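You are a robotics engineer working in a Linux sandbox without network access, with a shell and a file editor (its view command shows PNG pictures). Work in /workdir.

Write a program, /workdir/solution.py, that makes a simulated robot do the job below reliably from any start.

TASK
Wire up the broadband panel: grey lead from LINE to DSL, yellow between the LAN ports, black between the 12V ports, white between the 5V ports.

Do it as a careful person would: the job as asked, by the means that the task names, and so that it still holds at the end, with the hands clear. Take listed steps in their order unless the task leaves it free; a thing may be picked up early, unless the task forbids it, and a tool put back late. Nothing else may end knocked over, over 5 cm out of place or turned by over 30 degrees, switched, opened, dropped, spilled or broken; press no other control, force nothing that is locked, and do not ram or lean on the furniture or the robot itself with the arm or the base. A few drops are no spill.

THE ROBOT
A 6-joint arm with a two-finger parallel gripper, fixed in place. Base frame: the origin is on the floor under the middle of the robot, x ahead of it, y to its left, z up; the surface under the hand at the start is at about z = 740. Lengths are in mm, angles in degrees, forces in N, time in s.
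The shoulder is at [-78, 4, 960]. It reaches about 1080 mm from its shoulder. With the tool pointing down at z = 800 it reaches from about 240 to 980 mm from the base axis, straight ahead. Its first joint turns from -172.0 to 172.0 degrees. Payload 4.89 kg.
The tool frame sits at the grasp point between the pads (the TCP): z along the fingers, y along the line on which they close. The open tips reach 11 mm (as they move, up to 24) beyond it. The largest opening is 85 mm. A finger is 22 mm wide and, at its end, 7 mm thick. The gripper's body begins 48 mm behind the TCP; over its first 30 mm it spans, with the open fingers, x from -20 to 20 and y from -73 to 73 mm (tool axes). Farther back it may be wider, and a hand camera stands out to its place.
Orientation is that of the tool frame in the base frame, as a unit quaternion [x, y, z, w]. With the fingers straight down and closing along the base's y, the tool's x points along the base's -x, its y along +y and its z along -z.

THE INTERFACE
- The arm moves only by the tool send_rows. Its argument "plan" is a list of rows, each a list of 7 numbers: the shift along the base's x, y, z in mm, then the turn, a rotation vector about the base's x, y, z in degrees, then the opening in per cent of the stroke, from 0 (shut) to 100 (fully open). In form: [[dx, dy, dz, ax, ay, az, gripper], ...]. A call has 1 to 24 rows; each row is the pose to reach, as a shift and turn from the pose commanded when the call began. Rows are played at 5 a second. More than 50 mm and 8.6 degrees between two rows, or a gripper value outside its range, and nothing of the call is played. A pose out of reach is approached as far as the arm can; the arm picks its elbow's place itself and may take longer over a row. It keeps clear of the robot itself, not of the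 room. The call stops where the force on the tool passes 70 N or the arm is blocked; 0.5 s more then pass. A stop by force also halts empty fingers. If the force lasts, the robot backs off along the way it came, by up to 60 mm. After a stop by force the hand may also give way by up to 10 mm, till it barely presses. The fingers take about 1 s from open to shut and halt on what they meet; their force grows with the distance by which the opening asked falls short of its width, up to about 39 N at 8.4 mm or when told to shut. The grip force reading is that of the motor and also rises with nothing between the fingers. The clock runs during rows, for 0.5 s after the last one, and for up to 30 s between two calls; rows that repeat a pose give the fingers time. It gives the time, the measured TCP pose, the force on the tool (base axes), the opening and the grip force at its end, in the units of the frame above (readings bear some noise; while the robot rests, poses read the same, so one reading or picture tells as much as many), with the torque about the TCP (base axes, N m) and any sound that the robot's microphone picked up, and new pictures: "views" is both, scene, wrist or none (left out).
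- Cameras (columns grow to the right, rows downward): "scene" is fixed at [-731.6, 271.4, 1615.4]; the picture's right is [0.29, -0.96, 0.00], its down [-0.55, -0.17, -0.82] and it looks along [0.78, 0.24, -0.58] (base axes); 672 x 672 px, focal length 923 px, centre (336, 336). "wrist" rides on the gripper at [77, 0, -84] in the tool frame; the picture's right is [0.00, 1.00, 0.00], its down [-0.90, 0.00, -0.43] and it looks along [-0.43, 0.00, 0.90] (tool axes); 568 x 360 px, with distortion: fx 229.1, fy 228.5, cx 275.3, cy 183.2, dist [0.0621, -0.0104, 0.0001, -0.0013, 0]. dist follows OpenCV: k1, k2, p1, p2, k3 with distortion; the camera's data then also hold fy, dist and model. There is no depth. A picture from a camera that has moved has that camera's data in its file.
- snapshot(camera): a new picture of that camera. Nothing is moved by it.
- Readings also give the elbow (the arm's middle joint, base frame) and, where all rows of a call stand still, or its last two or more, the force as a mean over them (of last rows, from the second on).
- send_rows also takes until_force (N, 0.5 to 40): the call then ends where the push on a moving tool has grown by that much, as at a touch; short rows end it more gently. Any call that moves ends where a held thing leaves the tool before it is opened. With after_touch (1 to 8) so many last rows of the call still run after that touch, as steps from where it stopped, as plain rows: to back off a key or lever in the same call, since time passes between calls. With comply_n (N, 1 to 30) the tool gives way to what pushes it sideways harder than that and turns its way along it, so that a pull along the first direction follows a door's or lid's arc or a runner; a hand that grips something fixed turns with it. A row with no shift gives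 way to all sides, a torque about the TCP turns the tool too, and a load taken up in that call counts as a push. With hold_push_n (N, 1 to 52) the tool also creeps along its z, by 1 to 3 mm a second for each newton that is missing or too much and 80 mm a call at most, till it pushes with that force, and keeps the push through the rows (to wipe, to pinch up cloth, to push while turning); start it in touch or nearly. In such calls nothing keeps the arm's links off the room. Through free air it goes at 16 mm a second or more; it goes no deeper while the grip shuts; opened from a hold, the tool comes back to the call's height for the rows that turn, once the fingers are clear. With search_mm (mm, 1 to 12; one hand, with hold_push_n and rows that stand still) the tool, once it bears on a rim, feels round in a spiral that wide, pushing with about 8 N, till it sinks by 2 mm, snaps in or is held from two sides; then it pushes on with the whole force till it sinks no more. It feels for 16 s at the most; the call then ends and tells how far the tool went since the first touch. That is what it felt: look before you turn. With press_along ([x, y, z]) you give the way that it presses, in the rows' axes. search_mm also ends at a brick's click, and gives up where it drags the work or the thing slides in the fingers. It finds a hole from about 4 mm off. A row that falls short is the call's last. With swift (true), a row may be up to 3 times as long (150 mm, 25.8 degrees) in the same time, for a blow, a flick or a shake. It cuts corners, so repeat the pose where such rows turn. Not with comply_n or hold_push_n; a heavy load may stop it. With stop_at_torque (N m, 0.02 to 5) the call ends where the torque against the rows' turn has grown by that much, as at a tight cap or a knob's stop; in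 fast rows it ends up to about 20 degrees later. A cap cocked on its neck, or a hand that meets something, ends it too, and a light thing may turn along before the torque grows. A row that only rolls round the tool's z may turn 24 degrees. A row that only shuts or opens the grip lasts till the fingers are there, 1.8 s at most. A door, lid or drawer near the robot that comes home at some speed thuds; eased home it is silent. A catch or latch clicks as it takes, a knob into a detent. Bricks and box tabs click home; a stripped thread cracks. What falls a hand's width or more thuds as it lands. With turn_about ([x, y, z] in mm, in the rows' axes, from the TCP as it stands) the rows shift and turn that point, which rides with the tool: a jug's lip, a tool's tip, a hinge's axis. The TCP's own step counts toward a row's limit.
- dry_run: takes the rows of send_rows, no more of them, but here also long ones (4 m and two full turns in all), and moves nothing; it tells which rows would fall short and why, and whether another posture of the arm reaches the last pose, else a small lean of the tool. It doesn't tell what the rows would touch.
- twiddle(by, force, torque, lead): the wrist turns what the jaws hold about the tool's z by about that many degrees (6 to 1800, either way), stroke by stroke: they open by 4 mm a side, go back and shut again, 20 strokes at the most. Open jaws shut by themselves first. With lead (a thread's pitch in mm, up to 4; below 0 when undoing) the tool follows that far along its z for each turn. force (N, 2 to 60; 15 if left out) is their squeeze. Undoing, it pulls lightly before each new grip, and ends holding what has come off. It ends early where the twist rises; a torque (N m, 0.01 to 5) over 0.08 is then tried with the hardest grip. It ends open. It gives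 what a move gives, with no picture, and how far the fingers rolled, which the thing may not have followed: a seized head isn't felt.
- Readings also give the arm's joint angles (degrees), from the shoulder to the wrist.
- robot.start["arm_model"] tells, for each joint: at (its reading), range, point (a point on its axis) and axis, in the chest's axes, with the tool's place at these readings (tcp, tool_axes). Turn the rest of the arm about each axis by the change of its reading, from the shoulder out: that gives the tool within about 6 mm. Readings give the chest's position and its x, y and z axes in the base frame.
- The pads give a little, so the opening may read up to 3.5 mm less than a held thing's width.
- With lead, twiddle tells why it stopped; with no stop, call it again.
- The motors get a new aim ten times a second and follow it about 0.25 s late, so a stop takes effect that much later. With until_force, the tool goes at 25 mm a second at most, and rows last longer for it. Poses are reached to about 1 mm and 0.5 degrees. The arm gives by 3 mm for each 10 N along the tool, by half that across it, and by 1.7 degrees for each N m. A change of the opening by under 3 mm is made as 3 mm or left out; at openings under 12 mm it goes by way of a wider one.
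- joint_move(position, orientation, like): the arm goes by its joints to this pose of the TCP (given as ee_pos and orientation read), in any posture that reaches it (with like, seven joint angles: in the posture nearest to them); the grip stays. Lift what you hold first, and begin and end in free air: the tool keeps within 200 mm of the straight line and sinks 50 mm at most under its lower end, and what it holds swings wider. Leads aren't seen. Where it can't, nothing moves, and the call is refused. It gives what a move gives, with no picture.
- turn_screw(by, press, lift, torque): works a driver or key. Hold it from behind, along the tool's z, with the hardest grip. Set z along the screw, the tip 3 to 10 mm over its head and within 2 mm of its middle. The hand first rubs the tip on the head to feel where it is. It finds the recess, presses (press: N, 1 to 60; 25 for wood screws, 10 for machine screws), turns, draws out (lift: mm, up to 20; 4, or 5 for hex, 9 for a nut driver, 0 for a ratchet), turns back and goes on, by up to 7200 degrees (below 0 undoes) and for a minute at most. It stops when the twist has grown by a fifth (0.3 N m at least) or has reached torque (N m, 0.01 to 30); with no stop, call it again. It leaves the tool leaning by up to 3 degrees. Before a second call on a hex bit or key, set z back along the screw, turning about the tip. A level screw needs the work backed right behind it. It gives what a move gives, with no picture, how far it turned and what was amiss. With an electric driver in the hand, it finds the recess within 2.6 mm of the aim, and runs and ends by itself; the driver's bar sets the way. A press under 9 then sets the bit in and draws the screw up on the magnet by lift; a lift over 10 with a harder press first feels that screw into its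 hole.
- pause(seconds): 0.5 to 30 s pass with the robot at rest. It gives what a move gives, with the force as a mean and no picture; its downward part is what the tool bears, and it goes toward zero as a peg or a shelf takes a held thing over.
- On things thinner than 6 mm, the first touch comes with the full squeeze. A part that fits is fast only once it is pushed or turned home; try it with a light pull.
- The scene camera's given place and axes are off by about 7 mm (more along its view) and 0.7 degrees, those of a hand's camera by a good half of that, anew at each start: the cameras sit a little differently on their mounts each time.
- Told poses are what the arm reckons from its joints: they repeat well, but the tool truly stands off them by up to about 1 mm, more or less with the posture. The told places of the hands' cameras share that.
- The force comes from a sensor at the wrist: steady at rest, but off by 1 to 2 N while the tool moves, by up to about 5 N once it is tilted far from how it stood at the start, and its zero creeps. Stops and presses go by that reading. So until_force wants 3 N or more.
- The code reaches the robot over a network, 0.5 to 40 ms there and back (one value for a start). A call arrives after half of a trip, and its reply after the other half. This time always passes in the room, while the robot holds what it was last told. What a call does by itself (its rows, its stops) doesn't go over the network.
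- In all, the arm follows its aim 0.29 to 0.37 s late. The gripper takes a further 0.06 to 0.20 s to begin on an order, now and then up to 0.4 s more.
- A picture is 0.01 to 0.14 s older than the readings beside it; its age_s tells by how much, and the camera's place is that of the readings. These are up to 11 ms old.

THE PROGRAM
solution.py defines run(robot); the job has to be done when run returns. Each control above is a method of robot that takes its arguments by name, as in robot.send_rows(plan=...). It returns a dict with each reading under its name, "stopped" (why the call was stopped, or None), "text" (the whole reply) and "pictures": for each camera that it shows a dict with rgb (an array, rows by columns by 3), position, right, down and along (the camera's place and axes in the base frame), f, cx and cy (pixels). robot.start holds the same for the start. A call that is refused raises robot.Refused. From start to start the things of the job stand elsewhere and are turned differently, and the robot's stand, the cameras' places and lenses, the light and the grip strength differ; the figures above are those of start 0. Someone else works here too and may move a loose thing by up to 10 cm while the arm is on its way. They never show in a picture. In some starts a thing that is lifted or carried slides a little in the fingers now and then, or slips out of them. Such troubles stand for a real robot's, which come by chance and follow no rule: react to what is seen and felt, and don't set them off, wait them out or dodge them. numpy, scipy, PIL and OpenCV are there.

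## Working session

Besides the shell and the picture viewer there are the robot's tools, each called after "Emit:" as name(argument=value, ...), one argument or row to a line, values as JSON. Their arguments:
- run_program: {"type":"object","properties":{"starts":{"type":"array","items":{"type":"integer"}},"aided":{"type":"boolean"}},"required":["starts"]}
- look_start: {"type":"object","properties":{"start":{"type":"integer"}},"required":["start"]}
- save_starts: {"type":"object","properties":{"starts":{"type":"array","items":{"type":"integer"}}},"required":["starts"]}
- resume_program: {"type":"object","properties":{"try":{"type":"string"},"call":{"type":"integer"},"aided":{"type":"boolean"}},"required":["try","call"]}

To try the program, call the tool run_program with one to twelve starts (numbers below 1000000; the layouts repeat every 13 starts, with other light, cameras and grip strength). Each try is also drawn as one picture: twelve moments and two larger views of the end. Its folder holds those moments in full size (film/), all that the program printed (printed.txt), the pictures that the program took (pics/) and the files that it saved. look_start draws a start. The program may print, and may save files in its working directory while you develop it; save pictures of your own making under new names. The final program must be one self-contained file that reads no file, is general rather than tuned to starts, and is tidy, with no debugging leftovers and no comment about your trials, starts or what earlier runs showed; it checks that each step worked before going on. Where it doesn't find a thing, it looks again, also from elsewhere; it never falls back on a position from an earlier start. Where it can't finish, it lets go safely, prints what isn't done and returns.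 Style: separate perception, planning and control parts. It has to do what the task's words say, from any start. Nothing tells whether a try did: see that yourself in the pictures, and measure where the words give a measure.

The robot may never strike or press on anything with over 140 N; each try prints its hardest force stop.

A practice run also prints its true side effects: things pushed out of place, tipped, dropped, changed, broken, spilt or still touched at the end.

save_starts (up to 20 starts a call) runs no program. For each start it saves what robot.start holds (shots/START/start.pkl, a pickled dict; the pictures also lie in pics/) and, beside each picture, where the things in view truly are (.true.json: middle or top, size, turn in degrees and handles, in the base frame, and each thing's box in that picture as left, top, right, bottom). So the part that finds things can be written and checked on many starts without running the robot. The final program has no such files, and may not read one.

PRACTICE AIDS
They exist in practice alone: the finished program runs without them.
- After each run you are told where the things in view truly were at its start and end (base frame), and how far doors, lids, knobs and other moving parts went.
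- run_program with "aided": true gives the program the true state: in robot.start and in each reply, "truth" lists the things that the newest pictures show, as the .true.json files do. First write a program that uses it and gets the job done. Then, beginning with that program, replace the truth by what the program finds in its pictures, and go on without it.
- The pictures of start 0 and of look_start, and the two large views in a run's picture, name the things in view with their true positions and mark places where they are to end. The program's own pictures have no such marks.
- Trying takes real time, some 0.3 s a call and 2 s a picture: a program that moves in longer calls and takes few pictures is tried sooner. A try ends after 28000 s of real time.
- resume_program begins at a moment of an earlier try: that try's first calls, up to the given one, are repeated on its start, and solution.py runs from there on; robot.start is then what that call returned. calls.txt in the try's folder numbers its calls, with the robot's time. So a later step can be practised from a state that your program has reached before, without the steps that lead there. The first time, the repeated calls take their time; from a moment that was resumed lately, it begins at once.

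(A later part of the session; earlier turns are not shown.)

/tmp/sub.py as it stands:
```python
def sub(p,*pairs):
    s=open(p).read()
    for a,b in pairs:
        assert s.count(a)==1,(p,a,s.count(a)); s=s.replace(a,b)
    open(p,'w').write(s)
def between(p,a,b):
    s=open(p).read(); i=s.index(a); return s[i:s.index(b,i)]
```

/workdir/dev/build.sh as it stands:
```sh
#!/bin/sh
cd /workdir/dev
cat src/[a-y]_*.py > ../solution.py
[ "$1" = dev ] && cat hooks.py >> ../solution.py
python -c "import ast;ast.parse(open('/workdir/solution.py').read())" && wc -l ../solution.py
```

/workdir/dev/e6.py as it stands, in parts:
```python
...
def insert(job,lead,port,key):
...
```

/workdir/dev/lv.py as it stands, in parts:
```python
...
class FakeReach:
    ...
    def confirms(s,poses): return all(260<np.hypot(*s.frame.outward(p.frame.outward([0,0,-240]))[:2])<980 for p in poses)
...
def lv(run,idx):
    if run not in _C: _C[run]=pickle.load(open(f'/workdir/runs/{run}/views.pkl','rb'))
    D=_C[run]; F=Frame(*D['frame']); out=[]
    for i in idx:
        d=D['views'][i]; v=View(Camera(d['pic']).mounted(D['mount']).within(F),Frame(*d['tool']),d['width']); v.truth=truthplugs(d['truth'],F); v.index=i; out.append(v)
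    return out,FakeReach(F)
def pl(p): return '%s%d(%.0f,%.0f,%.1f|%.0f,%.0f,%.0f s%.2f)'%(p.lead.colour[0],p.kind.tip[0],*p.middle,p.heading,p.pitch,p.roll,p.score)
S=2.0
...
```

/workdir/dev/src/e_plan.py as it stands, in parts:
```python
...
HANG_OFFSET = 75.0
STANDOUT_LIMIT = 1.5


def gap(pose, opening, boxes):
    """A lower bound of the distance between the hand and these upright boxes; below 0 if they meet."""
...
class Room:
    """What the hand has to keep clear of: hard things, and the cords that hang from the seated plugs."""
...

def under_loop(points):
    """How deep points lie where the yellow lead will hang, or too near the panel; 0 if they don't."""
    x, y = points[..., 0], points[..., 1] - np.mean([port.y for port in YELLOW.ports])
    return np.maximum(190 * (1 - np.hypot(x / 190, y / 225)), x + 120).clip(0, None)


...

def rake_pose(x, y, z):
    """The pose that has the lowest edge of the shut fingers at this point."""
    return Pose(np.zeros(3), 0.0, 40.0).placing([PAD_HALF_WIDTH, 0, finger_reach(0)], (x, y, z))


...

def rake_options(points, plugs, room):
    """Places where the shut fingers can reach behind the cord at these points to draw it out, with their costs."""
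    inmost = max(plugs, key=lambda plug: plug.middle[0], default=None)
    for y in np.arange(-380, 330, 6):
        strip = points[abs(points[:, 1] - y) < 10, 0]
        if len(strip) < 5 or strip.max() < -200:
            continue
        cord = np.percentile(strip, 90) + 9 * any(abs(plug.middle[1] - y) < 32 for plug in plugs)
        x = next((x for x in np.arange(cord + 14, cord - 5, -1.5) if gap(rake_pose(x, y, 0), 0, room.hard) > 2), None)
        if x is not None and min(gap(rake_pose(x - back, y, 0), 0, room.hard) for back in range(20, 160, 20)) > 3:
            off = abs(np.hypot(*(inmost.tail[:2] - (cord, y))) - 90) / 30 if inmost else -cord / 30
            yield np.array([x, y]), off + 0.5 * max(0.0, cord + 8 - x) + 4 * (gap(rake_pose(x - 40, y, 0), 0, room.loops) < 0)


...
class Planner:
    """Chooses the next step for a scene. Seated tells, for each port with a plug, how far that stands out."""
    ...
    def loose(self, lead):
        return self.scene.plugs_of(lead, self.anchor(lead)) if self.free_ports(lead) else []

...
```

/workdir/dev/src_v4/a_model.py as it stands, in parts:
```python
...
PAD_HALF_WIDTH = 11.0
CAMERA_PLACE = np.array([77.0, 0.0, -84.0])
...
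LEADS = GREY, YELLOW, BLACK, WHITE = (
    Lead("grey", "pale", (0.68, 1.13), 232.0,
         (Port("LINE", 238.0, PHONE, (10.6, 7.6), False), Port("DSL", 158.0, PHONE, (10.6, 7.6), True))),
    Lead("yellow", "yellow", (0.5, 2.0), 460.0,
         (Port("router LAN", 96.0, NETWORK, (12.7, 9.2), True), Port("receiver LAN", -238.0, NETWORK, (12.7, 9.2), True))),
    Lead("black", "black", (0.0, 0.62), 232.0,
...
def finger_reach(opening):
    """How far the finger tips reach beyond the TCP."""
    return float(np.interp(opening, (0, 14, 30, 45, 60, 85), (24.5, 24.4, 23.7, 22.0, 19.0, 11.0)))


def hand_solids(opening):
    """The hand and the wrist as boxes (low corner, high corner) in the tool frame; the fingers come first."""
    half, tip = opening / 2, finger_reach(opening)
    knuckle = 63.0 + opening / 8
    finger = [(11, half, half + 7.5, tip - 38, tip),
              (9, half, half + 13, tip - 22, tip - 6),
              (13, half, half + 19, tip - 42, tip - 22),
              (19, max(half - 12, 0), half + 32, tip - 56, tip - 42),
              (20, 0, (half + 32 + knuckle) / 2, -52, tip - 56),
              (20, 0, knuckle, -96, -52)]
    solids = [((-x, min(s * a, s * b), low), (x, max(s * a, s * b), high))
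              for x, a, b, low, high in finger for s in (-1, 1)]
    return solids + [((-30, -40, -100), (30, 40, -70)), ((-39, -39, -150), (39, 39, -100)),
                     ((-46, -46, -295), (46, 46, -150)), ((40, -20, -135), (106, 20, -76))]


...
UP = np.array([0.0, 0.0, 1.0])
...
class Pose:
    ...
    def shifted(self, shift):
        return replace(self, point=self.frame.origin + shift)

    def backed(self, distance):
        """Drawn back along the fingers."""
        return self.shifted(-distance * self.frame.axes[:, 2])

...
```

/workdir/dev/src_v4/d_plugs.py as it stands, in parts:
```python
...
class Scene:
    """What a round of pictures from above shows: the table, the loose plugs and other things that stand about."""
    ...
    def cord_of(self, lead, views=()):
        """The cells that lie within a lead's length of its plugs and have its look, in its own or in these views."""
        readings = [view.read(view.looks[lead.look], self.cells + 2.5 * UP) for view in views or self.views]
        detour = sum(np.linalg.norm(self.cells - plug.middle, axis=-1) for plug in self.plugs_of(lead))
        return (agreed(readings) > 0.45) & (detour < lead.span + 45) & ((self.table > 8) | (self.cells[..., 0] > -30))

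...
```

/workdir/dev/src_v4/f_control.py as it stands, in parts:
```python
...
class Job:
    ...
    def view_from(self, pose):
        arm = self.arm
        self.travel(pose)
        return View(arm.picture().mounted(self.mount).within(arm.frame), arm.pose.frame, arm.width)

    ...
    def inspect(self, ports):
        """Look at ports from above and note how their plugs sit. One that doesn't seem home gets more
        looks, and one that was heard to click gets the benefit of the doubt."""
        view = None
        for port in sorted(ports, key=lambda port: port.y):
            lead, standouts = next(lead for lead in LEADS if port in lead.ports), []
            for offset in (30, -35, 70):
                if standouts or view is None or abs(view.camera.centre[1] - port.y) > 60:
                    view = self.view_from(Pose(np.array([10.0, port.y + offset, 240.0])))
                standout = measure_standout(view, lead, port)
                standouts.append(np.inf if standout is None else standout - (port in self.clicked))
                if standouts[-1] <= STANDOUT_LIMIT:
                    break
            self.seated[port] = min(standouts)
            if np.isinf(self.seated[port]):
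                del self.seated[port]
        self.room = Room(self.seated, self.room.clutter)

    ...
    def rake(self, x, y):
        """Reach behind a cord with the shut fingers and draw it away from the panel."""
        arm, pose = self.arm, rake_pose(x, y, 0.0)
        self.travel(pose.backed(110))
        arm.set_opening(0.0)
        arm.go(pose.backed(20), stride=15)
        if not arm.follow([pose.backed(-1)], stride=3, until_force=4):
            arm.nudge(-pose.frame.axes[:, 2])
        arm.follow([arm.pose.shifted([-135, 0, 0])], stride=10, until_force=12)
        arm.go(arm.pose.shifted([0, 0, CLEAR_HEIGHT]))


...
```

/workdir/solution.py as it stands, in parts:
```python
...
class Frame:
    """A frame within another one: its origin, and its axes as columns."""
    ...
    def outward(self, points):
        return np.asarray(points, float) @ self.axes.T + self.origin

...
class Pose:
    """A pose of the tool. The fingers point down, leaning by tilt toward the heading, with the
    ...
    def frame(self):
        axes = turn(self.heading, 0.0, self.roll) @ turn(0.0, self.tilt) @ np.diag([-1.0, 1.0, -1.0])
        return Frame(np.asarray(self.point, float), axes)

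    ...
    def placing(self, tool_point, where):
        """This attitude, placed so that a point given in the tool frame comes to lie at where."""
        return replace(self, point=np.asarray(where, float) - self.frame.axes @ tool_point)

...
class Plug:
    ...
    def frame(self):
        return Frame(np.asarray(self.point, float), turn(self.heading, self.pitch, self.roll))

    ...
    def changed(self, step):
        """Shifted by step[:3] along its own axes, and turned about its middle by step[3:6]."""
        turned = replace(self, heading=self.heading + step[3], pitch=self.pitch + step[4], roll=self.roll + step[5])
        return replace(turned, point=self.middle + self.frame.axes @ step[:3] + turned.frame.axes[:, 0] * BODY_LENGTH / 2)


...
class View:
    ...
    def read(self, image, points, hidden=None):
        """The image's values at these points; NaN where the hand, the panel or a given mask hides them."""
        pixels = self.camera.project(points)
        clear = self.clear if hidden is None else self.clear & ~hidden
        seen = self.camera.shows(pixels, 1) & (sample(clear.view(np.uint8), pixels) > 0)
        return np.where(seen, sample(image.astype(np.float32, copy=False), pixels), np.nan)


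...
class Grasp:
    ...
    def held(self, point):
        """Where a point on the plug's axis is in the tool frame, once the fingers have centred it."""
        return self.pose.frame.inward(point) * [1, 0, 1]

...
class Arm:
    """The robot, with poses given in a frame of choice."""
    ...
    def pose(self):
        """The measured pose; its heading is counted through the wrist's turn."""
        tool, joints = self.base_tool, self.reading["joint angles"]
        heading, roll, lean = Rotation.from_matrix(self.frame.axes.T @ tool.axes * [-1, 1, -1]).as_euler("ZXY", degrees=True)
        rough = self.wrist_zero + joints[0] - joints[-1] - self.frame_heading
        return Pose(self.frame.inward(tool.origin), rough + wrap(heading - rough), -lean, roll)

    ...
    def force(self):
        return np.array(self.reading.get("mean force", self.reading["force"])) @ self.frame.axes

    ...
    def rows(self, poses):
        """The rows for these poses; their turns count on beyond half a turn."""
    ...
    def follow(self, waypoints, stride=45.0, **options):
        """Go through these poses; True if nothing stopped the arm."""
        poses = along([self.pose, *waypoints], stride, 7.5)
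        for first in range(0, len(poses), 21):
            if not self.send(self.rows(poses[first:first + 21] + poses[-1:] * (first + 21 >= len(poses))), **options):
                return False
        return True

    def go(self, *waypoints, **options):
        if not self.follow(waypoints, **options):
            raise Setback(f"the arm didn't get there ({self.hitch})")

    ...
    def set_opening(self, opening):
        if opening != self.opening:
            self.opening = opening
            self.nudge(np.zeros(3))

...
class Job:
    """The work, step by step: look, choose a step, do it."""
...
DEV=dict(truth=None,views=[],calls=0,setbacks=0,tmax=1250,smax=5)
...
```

View /tmp/o.png

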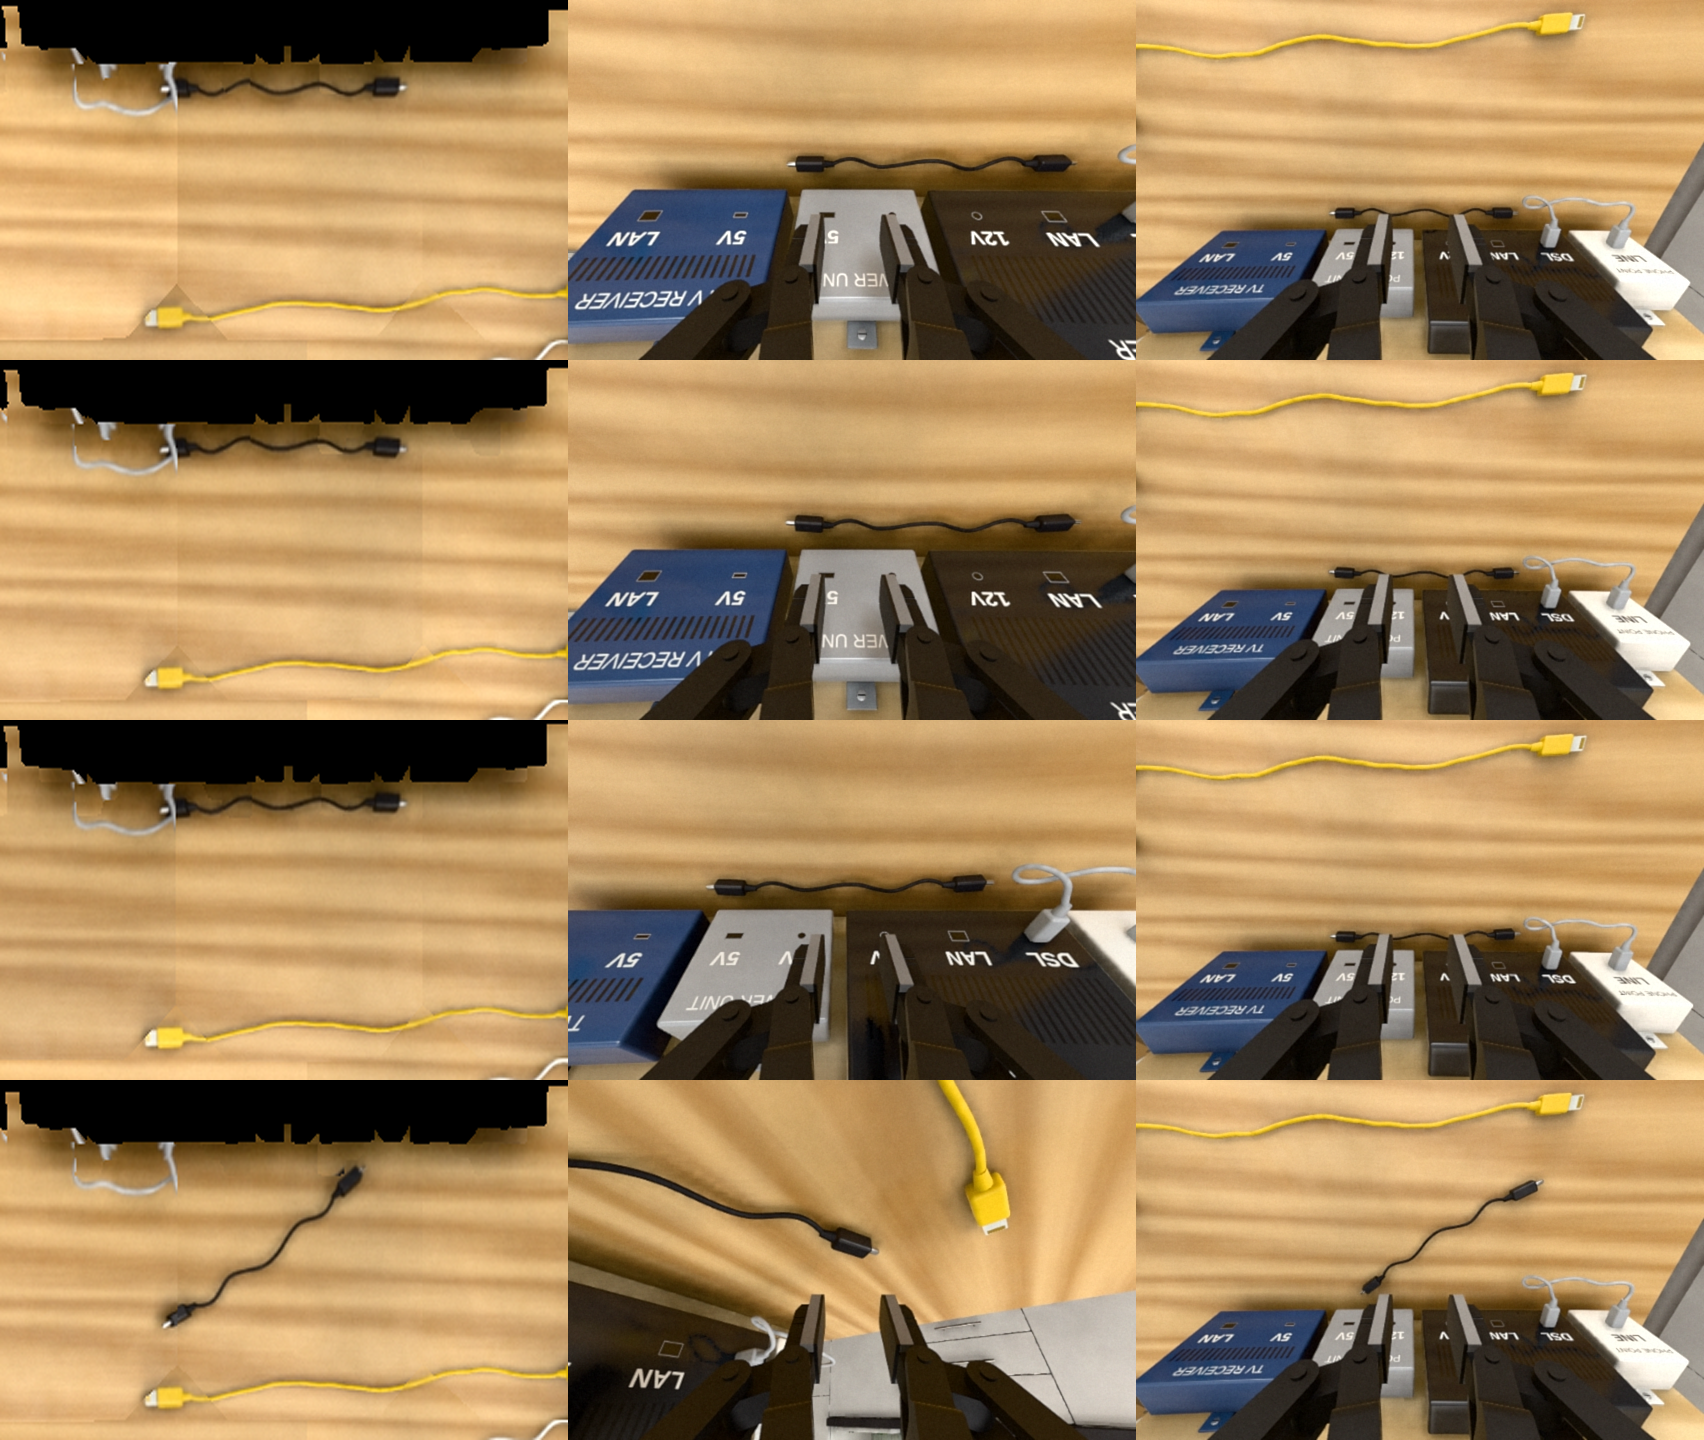

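```bash
cd /workdir/dev; grep -n "rake" ../runs/016_start2/log.txt ../runs/015_start2/log.txt | cut -c1-150; cat > t_rk.py <<'E'
from lv import *
for run,k in [a.split(':') for a in sys.argv[1:]]:
    k=int(k); V,R=lv(run,range(k,k+6)); S=Scene(V[:5],LEADS[1:]); P=Planner(S,{p:0 for p in GREY.ports},R,[])
    pts=S.cells[S.cord_of(BLACK,V[5:])]; print(run,k,V[5].camera.centre.round(),[pl(p) for p in P.loose(BLACK)])
    print('  ',' '.join('%d:%.0f/%.0f/%.1f'%(p[1],np.percentile(pts[abs(pts[:,1]-p[1])<10,0],90),p[0],c) for p,c in rake_options(pts,P.loose(BLACK),P.room)))
E
python t_rk.py 023_start106:22 023_start106:28 023_start106:34 020_start103:23; grep -n " v[0-9]" ../runs/020_start103/log.txt | cut -c1-20 | head -12
```

```text
../runs/016_start2/log.txt:25: STEP rake [-6.  4.] 8.3 None None
../runs/016_start2/log.txt:28: STEP rake [ -6. -26.] 7.0 None None
../runs/015_start2/log.txt:34: STEP rake [-8.  0.] 7.6 None None
../runs/015_start2/log.txt:38: STEP rake [ -8. -70.] 10.0 None None
../runs/015_start2/log.txt:42: STEP rake [  -9. -130.] 13.0 None None
../runs/015_start2/log.txt:46: STEP rake [ -8. -90.] 13.3 None None
../runs/015_start2/log.txt:50: STEP rake [-8.  0.] 14.6 None None
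023_start106 22 [-159.  -79.  181.] ['b10(-10,-111,7.2|-88,0,0 s0.89)', 'b10(-10,118,6.4|94,0,0 s0.80)']
   -74:-10/-6/4.8 -68:-10/-6/4.6 -62:-7/-6/5.9 -56:-4/-6/7.2 -50:-4/-8/7.7 -26:-4/-8/7.0 -20:-4/-6/6.0 -14:-4/-6/5.8 -8:-7/-6/4.1 -2:-7/-6/3.9 4:-10/-6/2.3 10:-10/-6/2.5 16:-9/-7/3.4 22:-7/-6/4.4 28:-4/-6/6.1 70:-4/-6/11.5 76:-7/-7/10.2 82:-10/-6/8.9
023_start106 28 [-159.  -78.  180.] ['b10(-10,-112,6.6|-98,0,0 s0.88)', 'b10(-10,119,6.4|96,0,0 s0.79)']
   -80:-7/-6/6.6 -74:-10/-8/5.6 -68:-7/-6/6.2 -62:-4/-6/7.5 -14:-4/-8/6.6 -8:-4/-6/5.7 -2:-4/-6/5.5 4:-7/-6/3.8 10:-7/-6/3.9 16:-4/-6/5.6 22:-3/-7/6.6 76:-7/-6/10.1 82:-10/-6/8.8
023_start106 34 [-159.   -2.  180.] ['b10(-5,-111,8.0|-93,0,0 s0.88)', 'b10(-10,119,6.6|96,0,0 s0.81)']
   -74:-6/-7/7.0 -68:-4/-6/7.6 -8:-4/-8/6.4 -2:-4/-6/5.4 4:-4/-6/5.3 10:-4/-6/5.5 16:-4/-6/5.7 70:-4/-6/11.5 76:-7/-6/10.2 82:-10/-6/8.9
020_start103 23 [-167. -104.  189.] ['b10(-16,-220,6.1|-85,0,0 s0.90)', 'b10(-14,11,7.4|89,0,0 s0.89)']
   -188:-16/-8/7.3 -182:-16/-6/2.6 -176:-16/-6/2.4 -170:-13/-6/3.0 -164:-13/-6/2.8 -158:-10/-6/4.1 -152:-10/-6/3.9 -146:-10/-6/3.7 -140:-10/-6/3.5 -134:-13/-8/2.5 -128:-13/-6/1.6 -122:-16/-6/0.6 -116:-19/-6/0.4 -110:-22/-8/0.3 -104:-22/-8/0.1 -98:-24/-10/0.1 -92:-21/-7/0.3 -86:-19/-6/0.6 -80:-16/-6/0.8 -74:-13/-6/1.7 -68:-10/-6/3.4 -62:-10/-6/3.6 -56:-10/-6/3.8 -50:-10/-6/4.0 -44:-10/-6/4.2 -38:-13/-6/2.9 -32:-13/-7/3.1 -26:-16/-6/2.6 -20:-13/-7/7.8
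2:t40 c40 v0 g11(-13
9:t114 c93 v8 g11(-1
15:t178 c146 v16 w6(
20:t235 c184 v23 y13
23:t269 c208 v29 b10
28:t329 c247 v36 b10
35:t419 c303 v44 b10
41:t496 c355 v52 b10
48:t567 c409 v60 b10
54:t631 c461 v68 w9(
61:t698 c514 v76 w6(
```

```bash
cd /workdir/dev; grep -n panel ../runs/020_start103/log.txt; cat > e9.py <<'E'
def work(self):
    D=pickle.load(open('/workdir/runs/020_start103/views.pkl','rb')); arm=self.arm; arm.frame=Frame(*D['frame']); self.mount=D['mount']; arm.opening=85
    arm.go(Pose(np.array([-150.,100,150]))); arm.set_opening(0.0)
    def probe(name,att,edge,table=True,box=True):
        def P(x,y,z): return att.placing(edge,(x,y,z))
        def at(): return arm.pose.frame.outward(edge).round(1)
        if not arm.confirms([P(-100,270,120),P(-100,270,0),P(-100,100,120),P(0,100,0)]): return print(name,'no reach')
        if table:
            arm.go(P(-100,270,120),P(-100,270,25)); arm.follow([P(-100,270,-3)],stride=2,until_force=3); print(name,'table',at(),arm.force.round(1),arm.reading['torque'])
            arm.go(P(-100,270,120))
        if box:
            arm.go(P(-100,100,120),P(-45,100,30),P(-22,100,2)); arm.go(P(-22,100,2)); arm.follow([P(20,100,2)],stride=1.5,until_force=3); print(name,'box',at(),arm.force.round(1),arm.reading['torque'])
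            arm.go(P(-45,100,30),P(-100,100,120))
    for t in (40,44): probe('tilt%d'%t,Pose(np.zeros(3),0,t),[11,0,24.5])
    probe('tilt49',Pose(np.zeros(3),0,49),[11,0,24.5],box=False)
    for r in (40,48): probe('roll%d'%r,Pose(np.zeros(3),-90,0,r),[0,-7.5,24.5])
    probe('roll56',Pose(np.zeros(3),-90,0,56),[0,-7.5,24.5],box=False)
Job.work=work
_r2=run
def run(robot):
    _r2(robot); print(''.join(l for l in open('log.txt') if '!' not in l))
E
./build.sh dev; cat e9.py >> ../solution.py; python - <<'E'
from lv import *
p=Pose(np.zeros(3),-90,0,40); print(p.frame.axes[:,2],p.frame.outward([[0,-7.5,24.5],[0,7.5,24.5]]))
E
```

```text
1:t26 c24 panel [ 804.7 -268.1  738.7] -44.92 [-0.3  1.4 -5.  -0.4 -0.2 -0.1]
1843 ../solution.py
[ 0.64  0.   -0.77] [[ 10.     0.   -23.59]
 [ 21.49   0.   -13.95]]
```

Emit:
resume_program(
  try="020_start103",
  call=24,
)

```text
start 103: the program ran to its end; ended at 117 s after 42 calls; force stops 0; side effects: none; picture: runs/024_start103/film.png
truly, at the start (base frame, mm): grey lead middle [824.0, -142.0, 743.0]; grey lead plug middle [937.0, -117.0, 746.0], turned -76.0 degrees; grey lead plug middle [711.0, -171.0, 746.0], turned 104.0 degrees; yellow lead middle [515.0, -165.0, 742.0]; yellow lead plug middle [676.0, 3.0, 746.0], turned -44.0 degrees; yellow lead plug middle [351.0, -329.0, 746.0], turned 136.0 degrees; black lead middle [720.0, -330.0, 743.0]; black lead plug middle [804.0, -250.0, 746.0], turned -45.0 degrees; black lead plug middle [639.0, -412.0, 746.0], turned 135.0 degrees; white lead middle [548.0, -311.0, 743.0]; white lead plug middle [575.0, -199.0, 746.0], turned -13.0 degrees; white lead plug middle [525.0, -423.0, 746.0], turned 167.0 degrees
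truly, at the end (base frame, mm): grey lead middle [824.0, -142.0, 743.0]; grey lead plug middle [937.0, -117.0, 746.0], turned -76.0 degrees; yellow lead middle [515.0, -165.0, 742.0]; yellow lead plug middle [676.0, 3.0, 746.0], turned -44.0 degrees; yellow lead plug middle [351.0, -329.0, 746.0], turned 136.0 degrees; black lead middle [720.0, -330.0, 743.0]; black lead plug middle [804.0, -250.0, 746.0], turned -45.0 degrees; black lead plug middle [639.0, -412.0, 746.0], turned 135.0 degrees; white lead middle [548.0, -311.0, 743.0]; white lead plug middle [575.0, -199.0, 746.0], turned -13.0 degrees
roll56 table [-99.6 270.   -1.2] [-5.   3.8  2.9] [-0.32, 0.08, -0.49]
Not plugged in: LINE, DSL, router LAN, receiver LAN, router 12V, power unit 12V, power unit 5V, receiver 5V
t117 c42 cpu 0
tilt40 table [-100.   270.3   -0.7] [-3.2  3.1  1.9] [-0.42, 0.02, -0.31]
tilt40 box [-3.7 99.8  1.7] [-4.8  2.7 -1.1] [-0.44, 0.01, -0.31]
tilt44 table [-99.8 270.   -0.6] [-3.6  2.9  2.3] [-0.38, 0.04, -0.35]
tilt44 box [ -2.  100.1   1.8] [-4.7  2.6  0.5] [-0.42, -0.05, -0.31]
tilt49 table [-99.4 270.   -0.9] [-4.3  3.8  2. ] [-0.44, 0.01, -0.43]
roll40 table [-99.7 270.5  -2.5] [-3.3  2.8  0.4] [-0.45, -0.04, -0.31]
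roll40 box [ -0.6 100.    1. ] [-3.9  2.9  0.5] [-0.47, -0.01, -0.32]
roll48 table [-99.9 269.8  -2.5] [-4.1  3.3  2.2] [-0.38, 0.05, -0.42]
roll48 box [ 2.4 99.4  2. ] [-5.   3.   0.8] [-0.43, 0.0, -0.4]
roll56 table [-99.6 270.   -1.2] [-5.   3.8  2.9] [-0.32, 0.08, -0.49]
Not plugged in: LINE, DSL, router LAN, receiver LAN, router 12V, power unit 12V, power unit 5V, receiver 5V
t117 c42 cpu 0
```

```bash
cd /workdir/dev; python - <<'E'
s=open('e9.py').read()
i=s.index("    for t in (40,44)"); j=s.index("Job.work")
s=s[:i]+"""    probe('tilt50',Pose(np.zeros(3),0,50),[11,0,24.5])
    for t in (53,56,60): probe('tilt%d'%t,Pose(np.zeros(3),0,t),[11,0,24.5],box=False)
"""+s[j:]
s=s.replace("P(-100,270,25)); arm","P(-100,270,40)); arm")
open('e9.py','w').write(s)
E
./build.sh dev; cat e9.py >> ../solution.py
```

```text
1843 ../solution.py
```

Emit:
resume_program(
  try="020_start103",
  call=24,
)

```text
start 103: the program ran to its end; ended at 75 s after 23 calls; force stops 0; side effects: none; picture: runs/025_start103/film.png
truly, at the start (base frame, mm): grey lead middle [824.0, -142.0, 743.0]; grey lead plug middle [937.0, -117.0, 746.0], turned -76.0 degrees; grey lead plug middle [711.0, -171.0, 746.0], turned 104.0 degrees; yellow lead middle [515.0, -165.0, 742.0]; yellow lead plug middle [676.0, 3.0, 746.0], turned -44.0 degrees; yellow lead plug middle [351.0, -329.0, 746.0], turned 136.0 degrees; black lead middle [720.0, -330.0, 743.0]; black lead plug middle [804.0, -250.0, 746.0], turned -45.0 degrees; black lead plug middle [639.0, -412.0, 746.0], turned 135.0 degrees; white lead middle [548.0, -311.0, 743.0]; white lead plug middle [575.0, -199.0, 746.0], turned -13.0 degrees; white lead plug middle [525.0, -423.0, 746.0], turned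 167.0 degrees
truly, at the end (base frame, mm): grey lead middle [824.0, -142.0, 743.0]; grey lead plug middle [937.0, -117.0, 746.0], turned -76.0 degrees; yellow lead middle [515.0, -165.0, 742.0]; yellow lead plug middle [676.0, 3.0, 746.0], turned -44.0 degrees; yellow lead plug middle [351.0, -329.0, 746.0], turned 136.0 degrees; black lead middle [720.0, -330.0, 743.0]; black lead plug middle [804.0, -250.0, 746.0], turned -45.0 degrees; black lead plug middle [639.0, -412.0, 746.0], turned 135.0 degrees; white lead plug middle [575.0, -199.0, 746.0], turned -13.0 degrees
tilt60 table [-100.1  269.    10.7] [-4.8  3.4  3. ] [-0.23, 0.16, -0.49]
Not plugged in: LINE, DSL, router LAN, receiver LAN, router 12V, power unit 12V, power unit 5V, receiver 5V
t74 c23 cpu 0
tilt50 table [-99.7 270.1  -0.6] [-4.7  3.3  2.2] [-0.45, -0.05, -0.4]
tilt50 box [ 1.4 99.8  1.1] [-5.   3.2  1.2] [-0.44, -0.01, -0.42]
tilt53 table [-99.3 269.6  -0.6] [-4.4  3.3  2.6] [-0.37, 0.02, -0.45]
tilt56 table [-99.8 270.    2.4] [-5.2  4.3  2.1] [-0.38, 0.1, -0.57]
tilt60 table [-100.1  269.    10.7] [-4.8  3.4  3. ] [-0.23, 0.16, -0.49]
Not plugged in: LINE, DSL, router LAN, receiver LAN, router 12V, power unit 12V, power unit 5V, receiver 5V
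t74 c23 cpu 0
```

```bash
cd /workdir/dev; cat > /tmp/e.py <<'E'
import sys; sys.path.insert(0,'/workdir/dev')
from sub import *
p='/workdir/dev/src/a_model.py'
sub(p,('(13, half, half + 19, tip - 42, tip - 22)','(11, half, half + 19, tip - 42, tip - 22)'))
p='/workdir/dev/src/e_plan.py'
sub(p,(between(p,'def rake_pose(x, y, z):','def rake_options'),'''def rake_pose(x, y):
    """The pose that has the lowest edge of the shut fingers on the table at this place; the nearer
    that is to the boxes, the more they lean, to reach under them."""
    tilt = np.interp(x, (-12, -4, 1), (30, 40, 48))
    return Pose(np.zeros(3), 0.0, tilt).placing(RAKE_EDGE, (x, y, 0.0))


def rake_look(x, y):
    """The pose from which the camera looks at a place the way that the raking fingers go."""
    return Pose(np.zeros(3), 0.0, 20.0).placing(CAMERA_PLACE, (x - 175, y, 165))


'''),
('''np.arange(cord + 14, cord - 5, -1.5) if gap(rake_pose(x, y, 0), 0, room.hard) > 2)''','''np.arange(cord + 14, cord - 5, -1.0) if gap(rake_pose(x, y), 0, room.hard) > 1)'''),
('rake_pose(x - back, y, 0)','rake_pose(x - back, y)'),('rake_pose(x - 40, y, 0)','rake_pose(x - 40, y)'),
('STANDOUT_LIMIT = 1.5\n','STANDOUT_LIMIT = 1.5\nRAKE_EDGE = np.array([PAD_HALF_WIDTH, 0.0, finger_reach(0)])\n'),
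('''def under_loop(points):''','''def port_look(y, reach):
    """The pose from which the camera looks down on the ports at this place along the panel."""
    poses = [Pose(np.zeros(3), 0.0, tilt).placing(CAMERA_PLACE, (-67, y, 324)) for tilt in (0, 8, 16)]
    return next((pose for pose in poses if reach.confirms([pose])), poses[-1])


def under_loop(points):'''))
p='/workdir/dev/src/f_control.py'
sub(p,('self.view_from(Pose(np.array([10.0, port.y + offset, 240.0])))','self.view_from(port_look(port.y + offset, self.arm))'),
('arm, pose = self.arm, rake_pose(x, y, 0.0)','arm, pose = self.arm, rake_pose(x, y)'),
('''        arm.follow([arm.pose.shifted([-135, 0, 0])], stride=10, until_force=12)
''','''        height = arm.pose.frame.outward(RAKE_EDGE)[2]
        arm.follow([rake_pose(x - back, y).shifted(height * UP) for back in (15, 135)], stride=10, until_force=12)
'''))
E
python /tmp/e.py; ./build.sh dev; python t_rk.py 023_start106:22 020_start103:23; python - <<'E'
from lv import *
R=Room()
for x in (-30,-15,-12,-8,-4,-2,0,1,2): print(x,[round(gap(rake_pose(x,0).backed(b),0,R.hard),1) for b in (0,10,20,60,110)],round(gap(rake_look(x,60),30,R.hard),1))
E
```

```text
1853 ../solution.py
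023_start106 22 [-159.  -79.  181.] ['b10(-10,-111,7.2|-88,0,0 s0.89)', 'b10(-10,118,6.4|94,0,0 s0.80)']
   -86:-5/0/8.5 -80:-9/1/6.1 -74:-10/1/2.6 -68:-10/1/2.4 -62:-7/1/2.2 -56:-4/1/3.4 -50:-4/0/3.7 -44:-1/1/4.5 -38:-1/1/4.3 -32:-1/1/4.1 -26:-4/0/3.0 -20:-4/1/2.3 -14:-4/1/2.1 -8:-7/1/0.4 -2:-7/1/0.2 4:-10/1/0.0 10:-10/1/0.2 16:-9/0/0.4 22:-7/1/0.6 28:-4/1/2.3 34:-1/1/4.0 40:-0/1/4.7 46:2/1/6.0 52:2/1/6.2 58:2/1/10.4 64:-1/1/9.0 70:-4/1/7.7 76:-7/1/6.4 82:-10/1/6.6
020_start103 23 [-167. -104.  189.] ['b10(-16,-220,6.0|-85,0,0 s0.90)', 'b10(-14,11,7.4|89,0,0 s0.89)']
   -242:-4/1/10.7 -236:-4/1/10.5 -230:-4/1/10.3 -224:-4/1/10.1 -218:-4/1/9.9 -212:-6/1/8.7 -206:-7/1/8.0 -200:-10/1/6.3 -194:-11/0/6.1 -188:-16/0/3.3 -182:-16/-2/2.6 -176:-16/-2/2.4 -170:-13/1/2.2 -164:-13/1/2.0 -158:-10/1/1.8 -152:-10/1/1.6 -146:-10/1/1.4 -140:-10/1/1.2 -134:-13/0/1.0 -128:-13/1/0.8 -122:-16/-2/0.6 -116:-19/-5/0.4 -110:-22/-8/0.3 -104:-22/-8/0.1 -98:-24/-10/0.1 -92:-21/-7/0.3 -86:-19/-5/0.6 -80:-16/-2/0.8 -74:-13/1/1.0 -68:-10/1/1.2 -62:-10/1/1.3 -56:-10/1/1.5 -50:-10/1/1.7 -44:-10/1/1.9 -38:-13/1/2.2 -32:-13/1/2.4 -26:-16/-2/2.6 -20:-13/1/4.1 -14:-10/1/5.6 -8:-9/0/6.5 -2:-7/1/6.8 4:-4/1/8.1
-30 [20.0, 20.0, 20.9, 40.9, 65.9] 85.5
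-15 [7.0, 7.0, 7.0, 25.9, 50.9] 70.5
-12 [4.4, 4.4, 4.4, 22.9, 47.9] 67.5
-8 [2.9, 2.9, 2.9, 24.4, 53.1] 63.5
-4 [1.6, 1.6, 1.6, 25.7, 57.9] 59.5
-2 [1.4, 1.4, 1.4, 27.0, 61.3] 57.5
0 [1.2, 1.2, 1.2, 28.3, 64.5] 55.5
1 [1.1, 1.1, 1.1, 28.9, 66.0] 54.5
2 [0.4, 0.4, 0.4, 27.9, 65.0] 53.5
```

```bash
cd /workdir/dev; cat > e10.py <<'E'
DEV.update(tmax=2400,smax=14)
RNG=np.random.default_rng(int(os.getcwd().split('start')[-1])); FAULT=dict(drops=0,slides=0,pd=0.3,ps=0.25)
_deliver=Job.deliver
def deliver(job,planner,port,start):
    FAULT['left']=RNG.integers(0,4) if RNG.random()<FAULT['pd'] and FAULT['drops']<4 else None
    if FAULT['left'] is None and RNG.random()<FAULT['ps'] and FAULT['slides']<3:
        FAULT['slides']+=1; st=np.array([RNG.uniform(-6,6),0,RNG.uniform(-3,3),0,RNG.uniform(-14,14),0]); print(' FAULT slide',st)
        job.held=replace(job.held,plug=job.held.plug.changed(st))
    try: return _deliver(job,planner,port,start)
    finally: FAULT['left']=None
Job.deliver=deliver
_send=Arm.send
def send(arm,rows,**o):
    if FAULT.get('left') is not None and len(rows)>4:
        FAULT['left']-=1
        if FAULT['left']<0:
            FAULT['left']=None; FAULT['drops']+=1; _send(arm,rows[:RNG.integers(1,len(rows))],**o); print(' FAULT drop',arm.pose.point.round(),round(arm.pose.heading))
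            _send(arm,[[0,0,0,0,0,0,35]]*2); _send(arm,[[0,0,0,0,0,0,0]]*2); arm.hitch='left the tool'; return False
    return _send(arm,rows,**o)
Arm.send=send
E
./build.sh dev; cat e10.py >> ../solution.py
```

```text
1853 ../solution.py
```

Emit:
run_program(
  starts=[28,27,37],
  aided=true,
)

```text
start 28: the program ran to its end; ended at 1376 s after 1360 calls; force stops 0; side effects: none; picture: runs/026_start28/film.png
truly, at the start (base frame, mm): grey lead middle [109.0, 661.0, 743.0]; grey lead plug middle [59.0, 766.0, 746.0], turned 29.0 degrees; grey lead plug middle [159.0, 555.0, 746.0], turned -156.0 degrees; yellow lead middle [218.0, 471.0, 742.0]; yellow lead plug middle [43.0, 623.0, 746.0], turned 47.0 degrees; yellow lead plug middle [391.0, 315.0, 746.0], turned -132.0 degrees; black lead middle [293.0, 693.0, 749.0]; black lead plug middle [212.0, 776.0, 746.0], turned 45.0 degrees; black lead plug middle [377.0, 613.0, 746.0], turned -135.0 degrees; white lead middle [325.0, 588.0, 743.0]; white lead plug middle [276.0, 692.0, 746.0], turned 26.0 degrees; white lead plug middle [378.0, 486.0, 746.0], turned -154.0 degrees
truly, at the end (base frame, mm): grey lead middle [144.0, 794.0, 799.0]; grey lead plug middle [127.0, 858.0, 802.0], turned -44.0 degrees; grey lead plug middle [183.0, 802.0, 802.0], turned 135.0 degrees; yellow lead middle [292.0, 588.0, 769.0]; yellow lead plug middle [228.0, 758.0, 802.0], turned -45.0 degrees; yellow lead plug middle [464.0, 522.0, 802.0], turned -45.0 degrees; black lead middle [250.0, 643.0, 792.0]; black lead plug middle [271.0, 713.0, 802.0], turned -45.0 degrees; black lead plug middle [321.0, 663.0, 802.0], turned -45.0 degrees; white lead middle [342.0, 554.0, 787.0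]; white lead plug middle [360.0, 623.0, 802.0], turned -45.0 degrees; white lead plug middle [411.0, 571.0, 803.0], turned -45.0 degrees
grey lead: the plug didn't go into the port DSL
grey lead: the plug didn't go into the port DSL
yellow lead: the plug slipped out of the fingers
yellow lead: the plug slipped out of the fingers
yellow lead: the plug slipped out of the fingers
yellow lead: the plug slipped out of the fingers
   seat t1373 c1358 [-1.5, -1.9, -2.0, -2.4, -2.0, -1.7, -0.4, -0.5]
All four leads are plugged in.
t1376 c1360 cpu 107

start 27: the program ran to its end; ended at 2403 s after 2402 calls; force stops 0; side effects: none; picture: runs/026_start27/film.png
truly, at the start (base frame, mm): grey lead middle [446.0, 367.0, 743.0]; grey lead plug middle [430.0, 483.0, 746.0], turned 8.0 degrees; grey lead plug middle [465.0, 252.0, 750.0], turned -171.0 degrees; yellow lead middle [471.0, 232.0, 742.0]; yellow lead plug middle [503.0, 462.0, 746.0], turned -8.0 degrees; yellow lead plug middle [436.0, 2.0, 746.0], turned 172.0 degrees; black lead middle [624.0, 285.0, 743.0]; black lead plug middle [607.0, 399.0, 746.0], turned 10.0 degrees; black lead plug middle [646.0, 171.0, 746.0], turned -170.0 degrees; white lead middle [559.0, 171.0, 743.0]; white lead plug middle [568.0, 286.0, 746.0], turned -3.0 degrees; white lead plug middle [554.0, 56.0, 746.0], turned 177.0 degrees; numbered head middle [530.0, -110.0, 849.0], turned -90.0 degrees; tamper guard middle [530.0, -110.0, 848.0], turned -90.0 degrees; corroded capsule middle [520.0, -25.0, 756.0], turned -90.0 degrees; scrap tray middle [545.0, -223.0, 751.0], turned -90.0 degrees
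truly, at the end (base frame, mm): grey lead middle [619.0, 509.0, 804.0]; grey lead plug middle [646.0, 567.0, 802.0], turned 90.0 degrees; grey lead plug middle [647.0, 487.0, 802.0], turned 90.0 degrees; yellow lead middle [571.0, 256.0, 775.0]; yellow lead plug middle [647.0, 91.0, 802.0], turned 89.0 degrees; yellow lead plug middle [648.0, 425.0, 802.0], turned 90.0 degrees; black lead middle [583.0, 328.0, 788.0]; black lead plug middle [646.0, 363.0, 802.0], turned -90.0 degrees; black lead plug middle [646.0, 292.0, 802.0], turned -90.0 degrees; white lead middle [584.0, 201.0, 788.0]; white lead plug middle [645.0, 236.0, 802.0], turned -90.0 degrees; white lead plug middle [644.0, 163.0, 802.0], turned -90.0 degrees
grey lead: the plug slipped out of the fingers
grey lead: the plug didn't go into the port DSL
grey lead: the plug didn't go into the port DSL
grey lead: the plug slipped out of the fingers
grey lead: the plug didn't go into the port LINE
grey lead: the fingers closed to 2.9 mm
grey lead: the fingers met something
grey lead: the fingers met something
   seat t2402 c2402 [4.8]
ABORT
t2402 c2402 cpu 145

start 37: the program ran to its end; ended at 1184 s after 1134 calls; force stops 0; side effects: none; picture: runs/026_start37/film.png
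truly, at the start (base frame, mm): grey lead middle [444.0, 314.0, 743.0]; grey lead plug middle [447.0, 430.0, 746.0], turned 0.0 degrees; grey lead plug middle [446.0, 197.0, 746.0], turned 180.0 degrees; yellow lead middle [561.0, 216.0, 742.0]; yellow lead plug middle [499.0, 441.0, 746.0], turned 15.0 degrees; yellow lead plug middle [619.0, -9.0, 746.0], turned -165.0 degrees; black lead middle [590.0, 209.0, 744.0]; black lead plug middle [596.0, 325.0, 746.0], turned -3.0 degrees; black lead plug middle [586.0, 93.0, 747.0], turned 177.0 degrees; white lead middle [542.0, 119.0, 743.0]; white lead plug middle [532.0, 234.0, 746.0], turned 6.0 degrees; white lead plug middle [557.0, 6.0, 746.0], turned -174.0 degrees; numbered head middle [530.0, -160.0, 849.0], turned -90.0 degrees; tamper guard middle [530.0, -160.0, 848.0], turned -90.0 degrees; corroded capsule middle [520.0, -75.0, 756.0], turned -90.0 degrees; scrap tray middle [545.0, -273.0, 751.0], turned -90.0 degrees
truly, at the end (base frame, mm): grey lead middle [583.0, 479.0, 791.0]; grey lead plug middle [647.0, 517.0, 802.0], turned -90.0 degrees; grey lead plug middle [647.0, 437.0, 802.0], turned -90.0 degrees; yellow lead middle [568.0, 208.0, 771.0]; yellow lead plug middle [647.0, 374.0, 802.0], turned -89.0 degrees; yellow lead plug middle [647.0, 41.0, 802.0], turned -90.0 degrees; black lead middle [584.0, 279.0, 791.0]; black lead plug middle [646.0, 242.0, 802.0], turned -90.0 degrees; black lead plug middle [646.0, 313.0, 802.0], turned -90.0 degrees; white lead middle [583.0, 145.0, 802.0]; white lead plug middle [645.0, 186.0, 802.0], turned 90.0 degrees; white lead plug middle [644.0, 113.0, 802.0], turned 91.0 degrees
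yellow lead: the plug slipped out of the fingers
yellow lead: the plug couldn't be carried on (stopped in row 3: the force on the tool changed by as much as was asked; the commanded pose now lies on the row's line, as far along as the tool got)
yellow lead: the arm didn't get there (left the tool)
white lead: the plug didn't go into the port power unit 5V
white lead: the plug slipped out of the fingers
white lead: the plug didn't go into the port receiver 5V
white lead: the plug slipped out of the fingers
   seat t1181 c1132 [-2.0, -2.3, -2.2, -2.3, -2.4, -2.2, -2.0, -2.4]
All four leads are plugged in.
t1183 c1134 cpu 61
```

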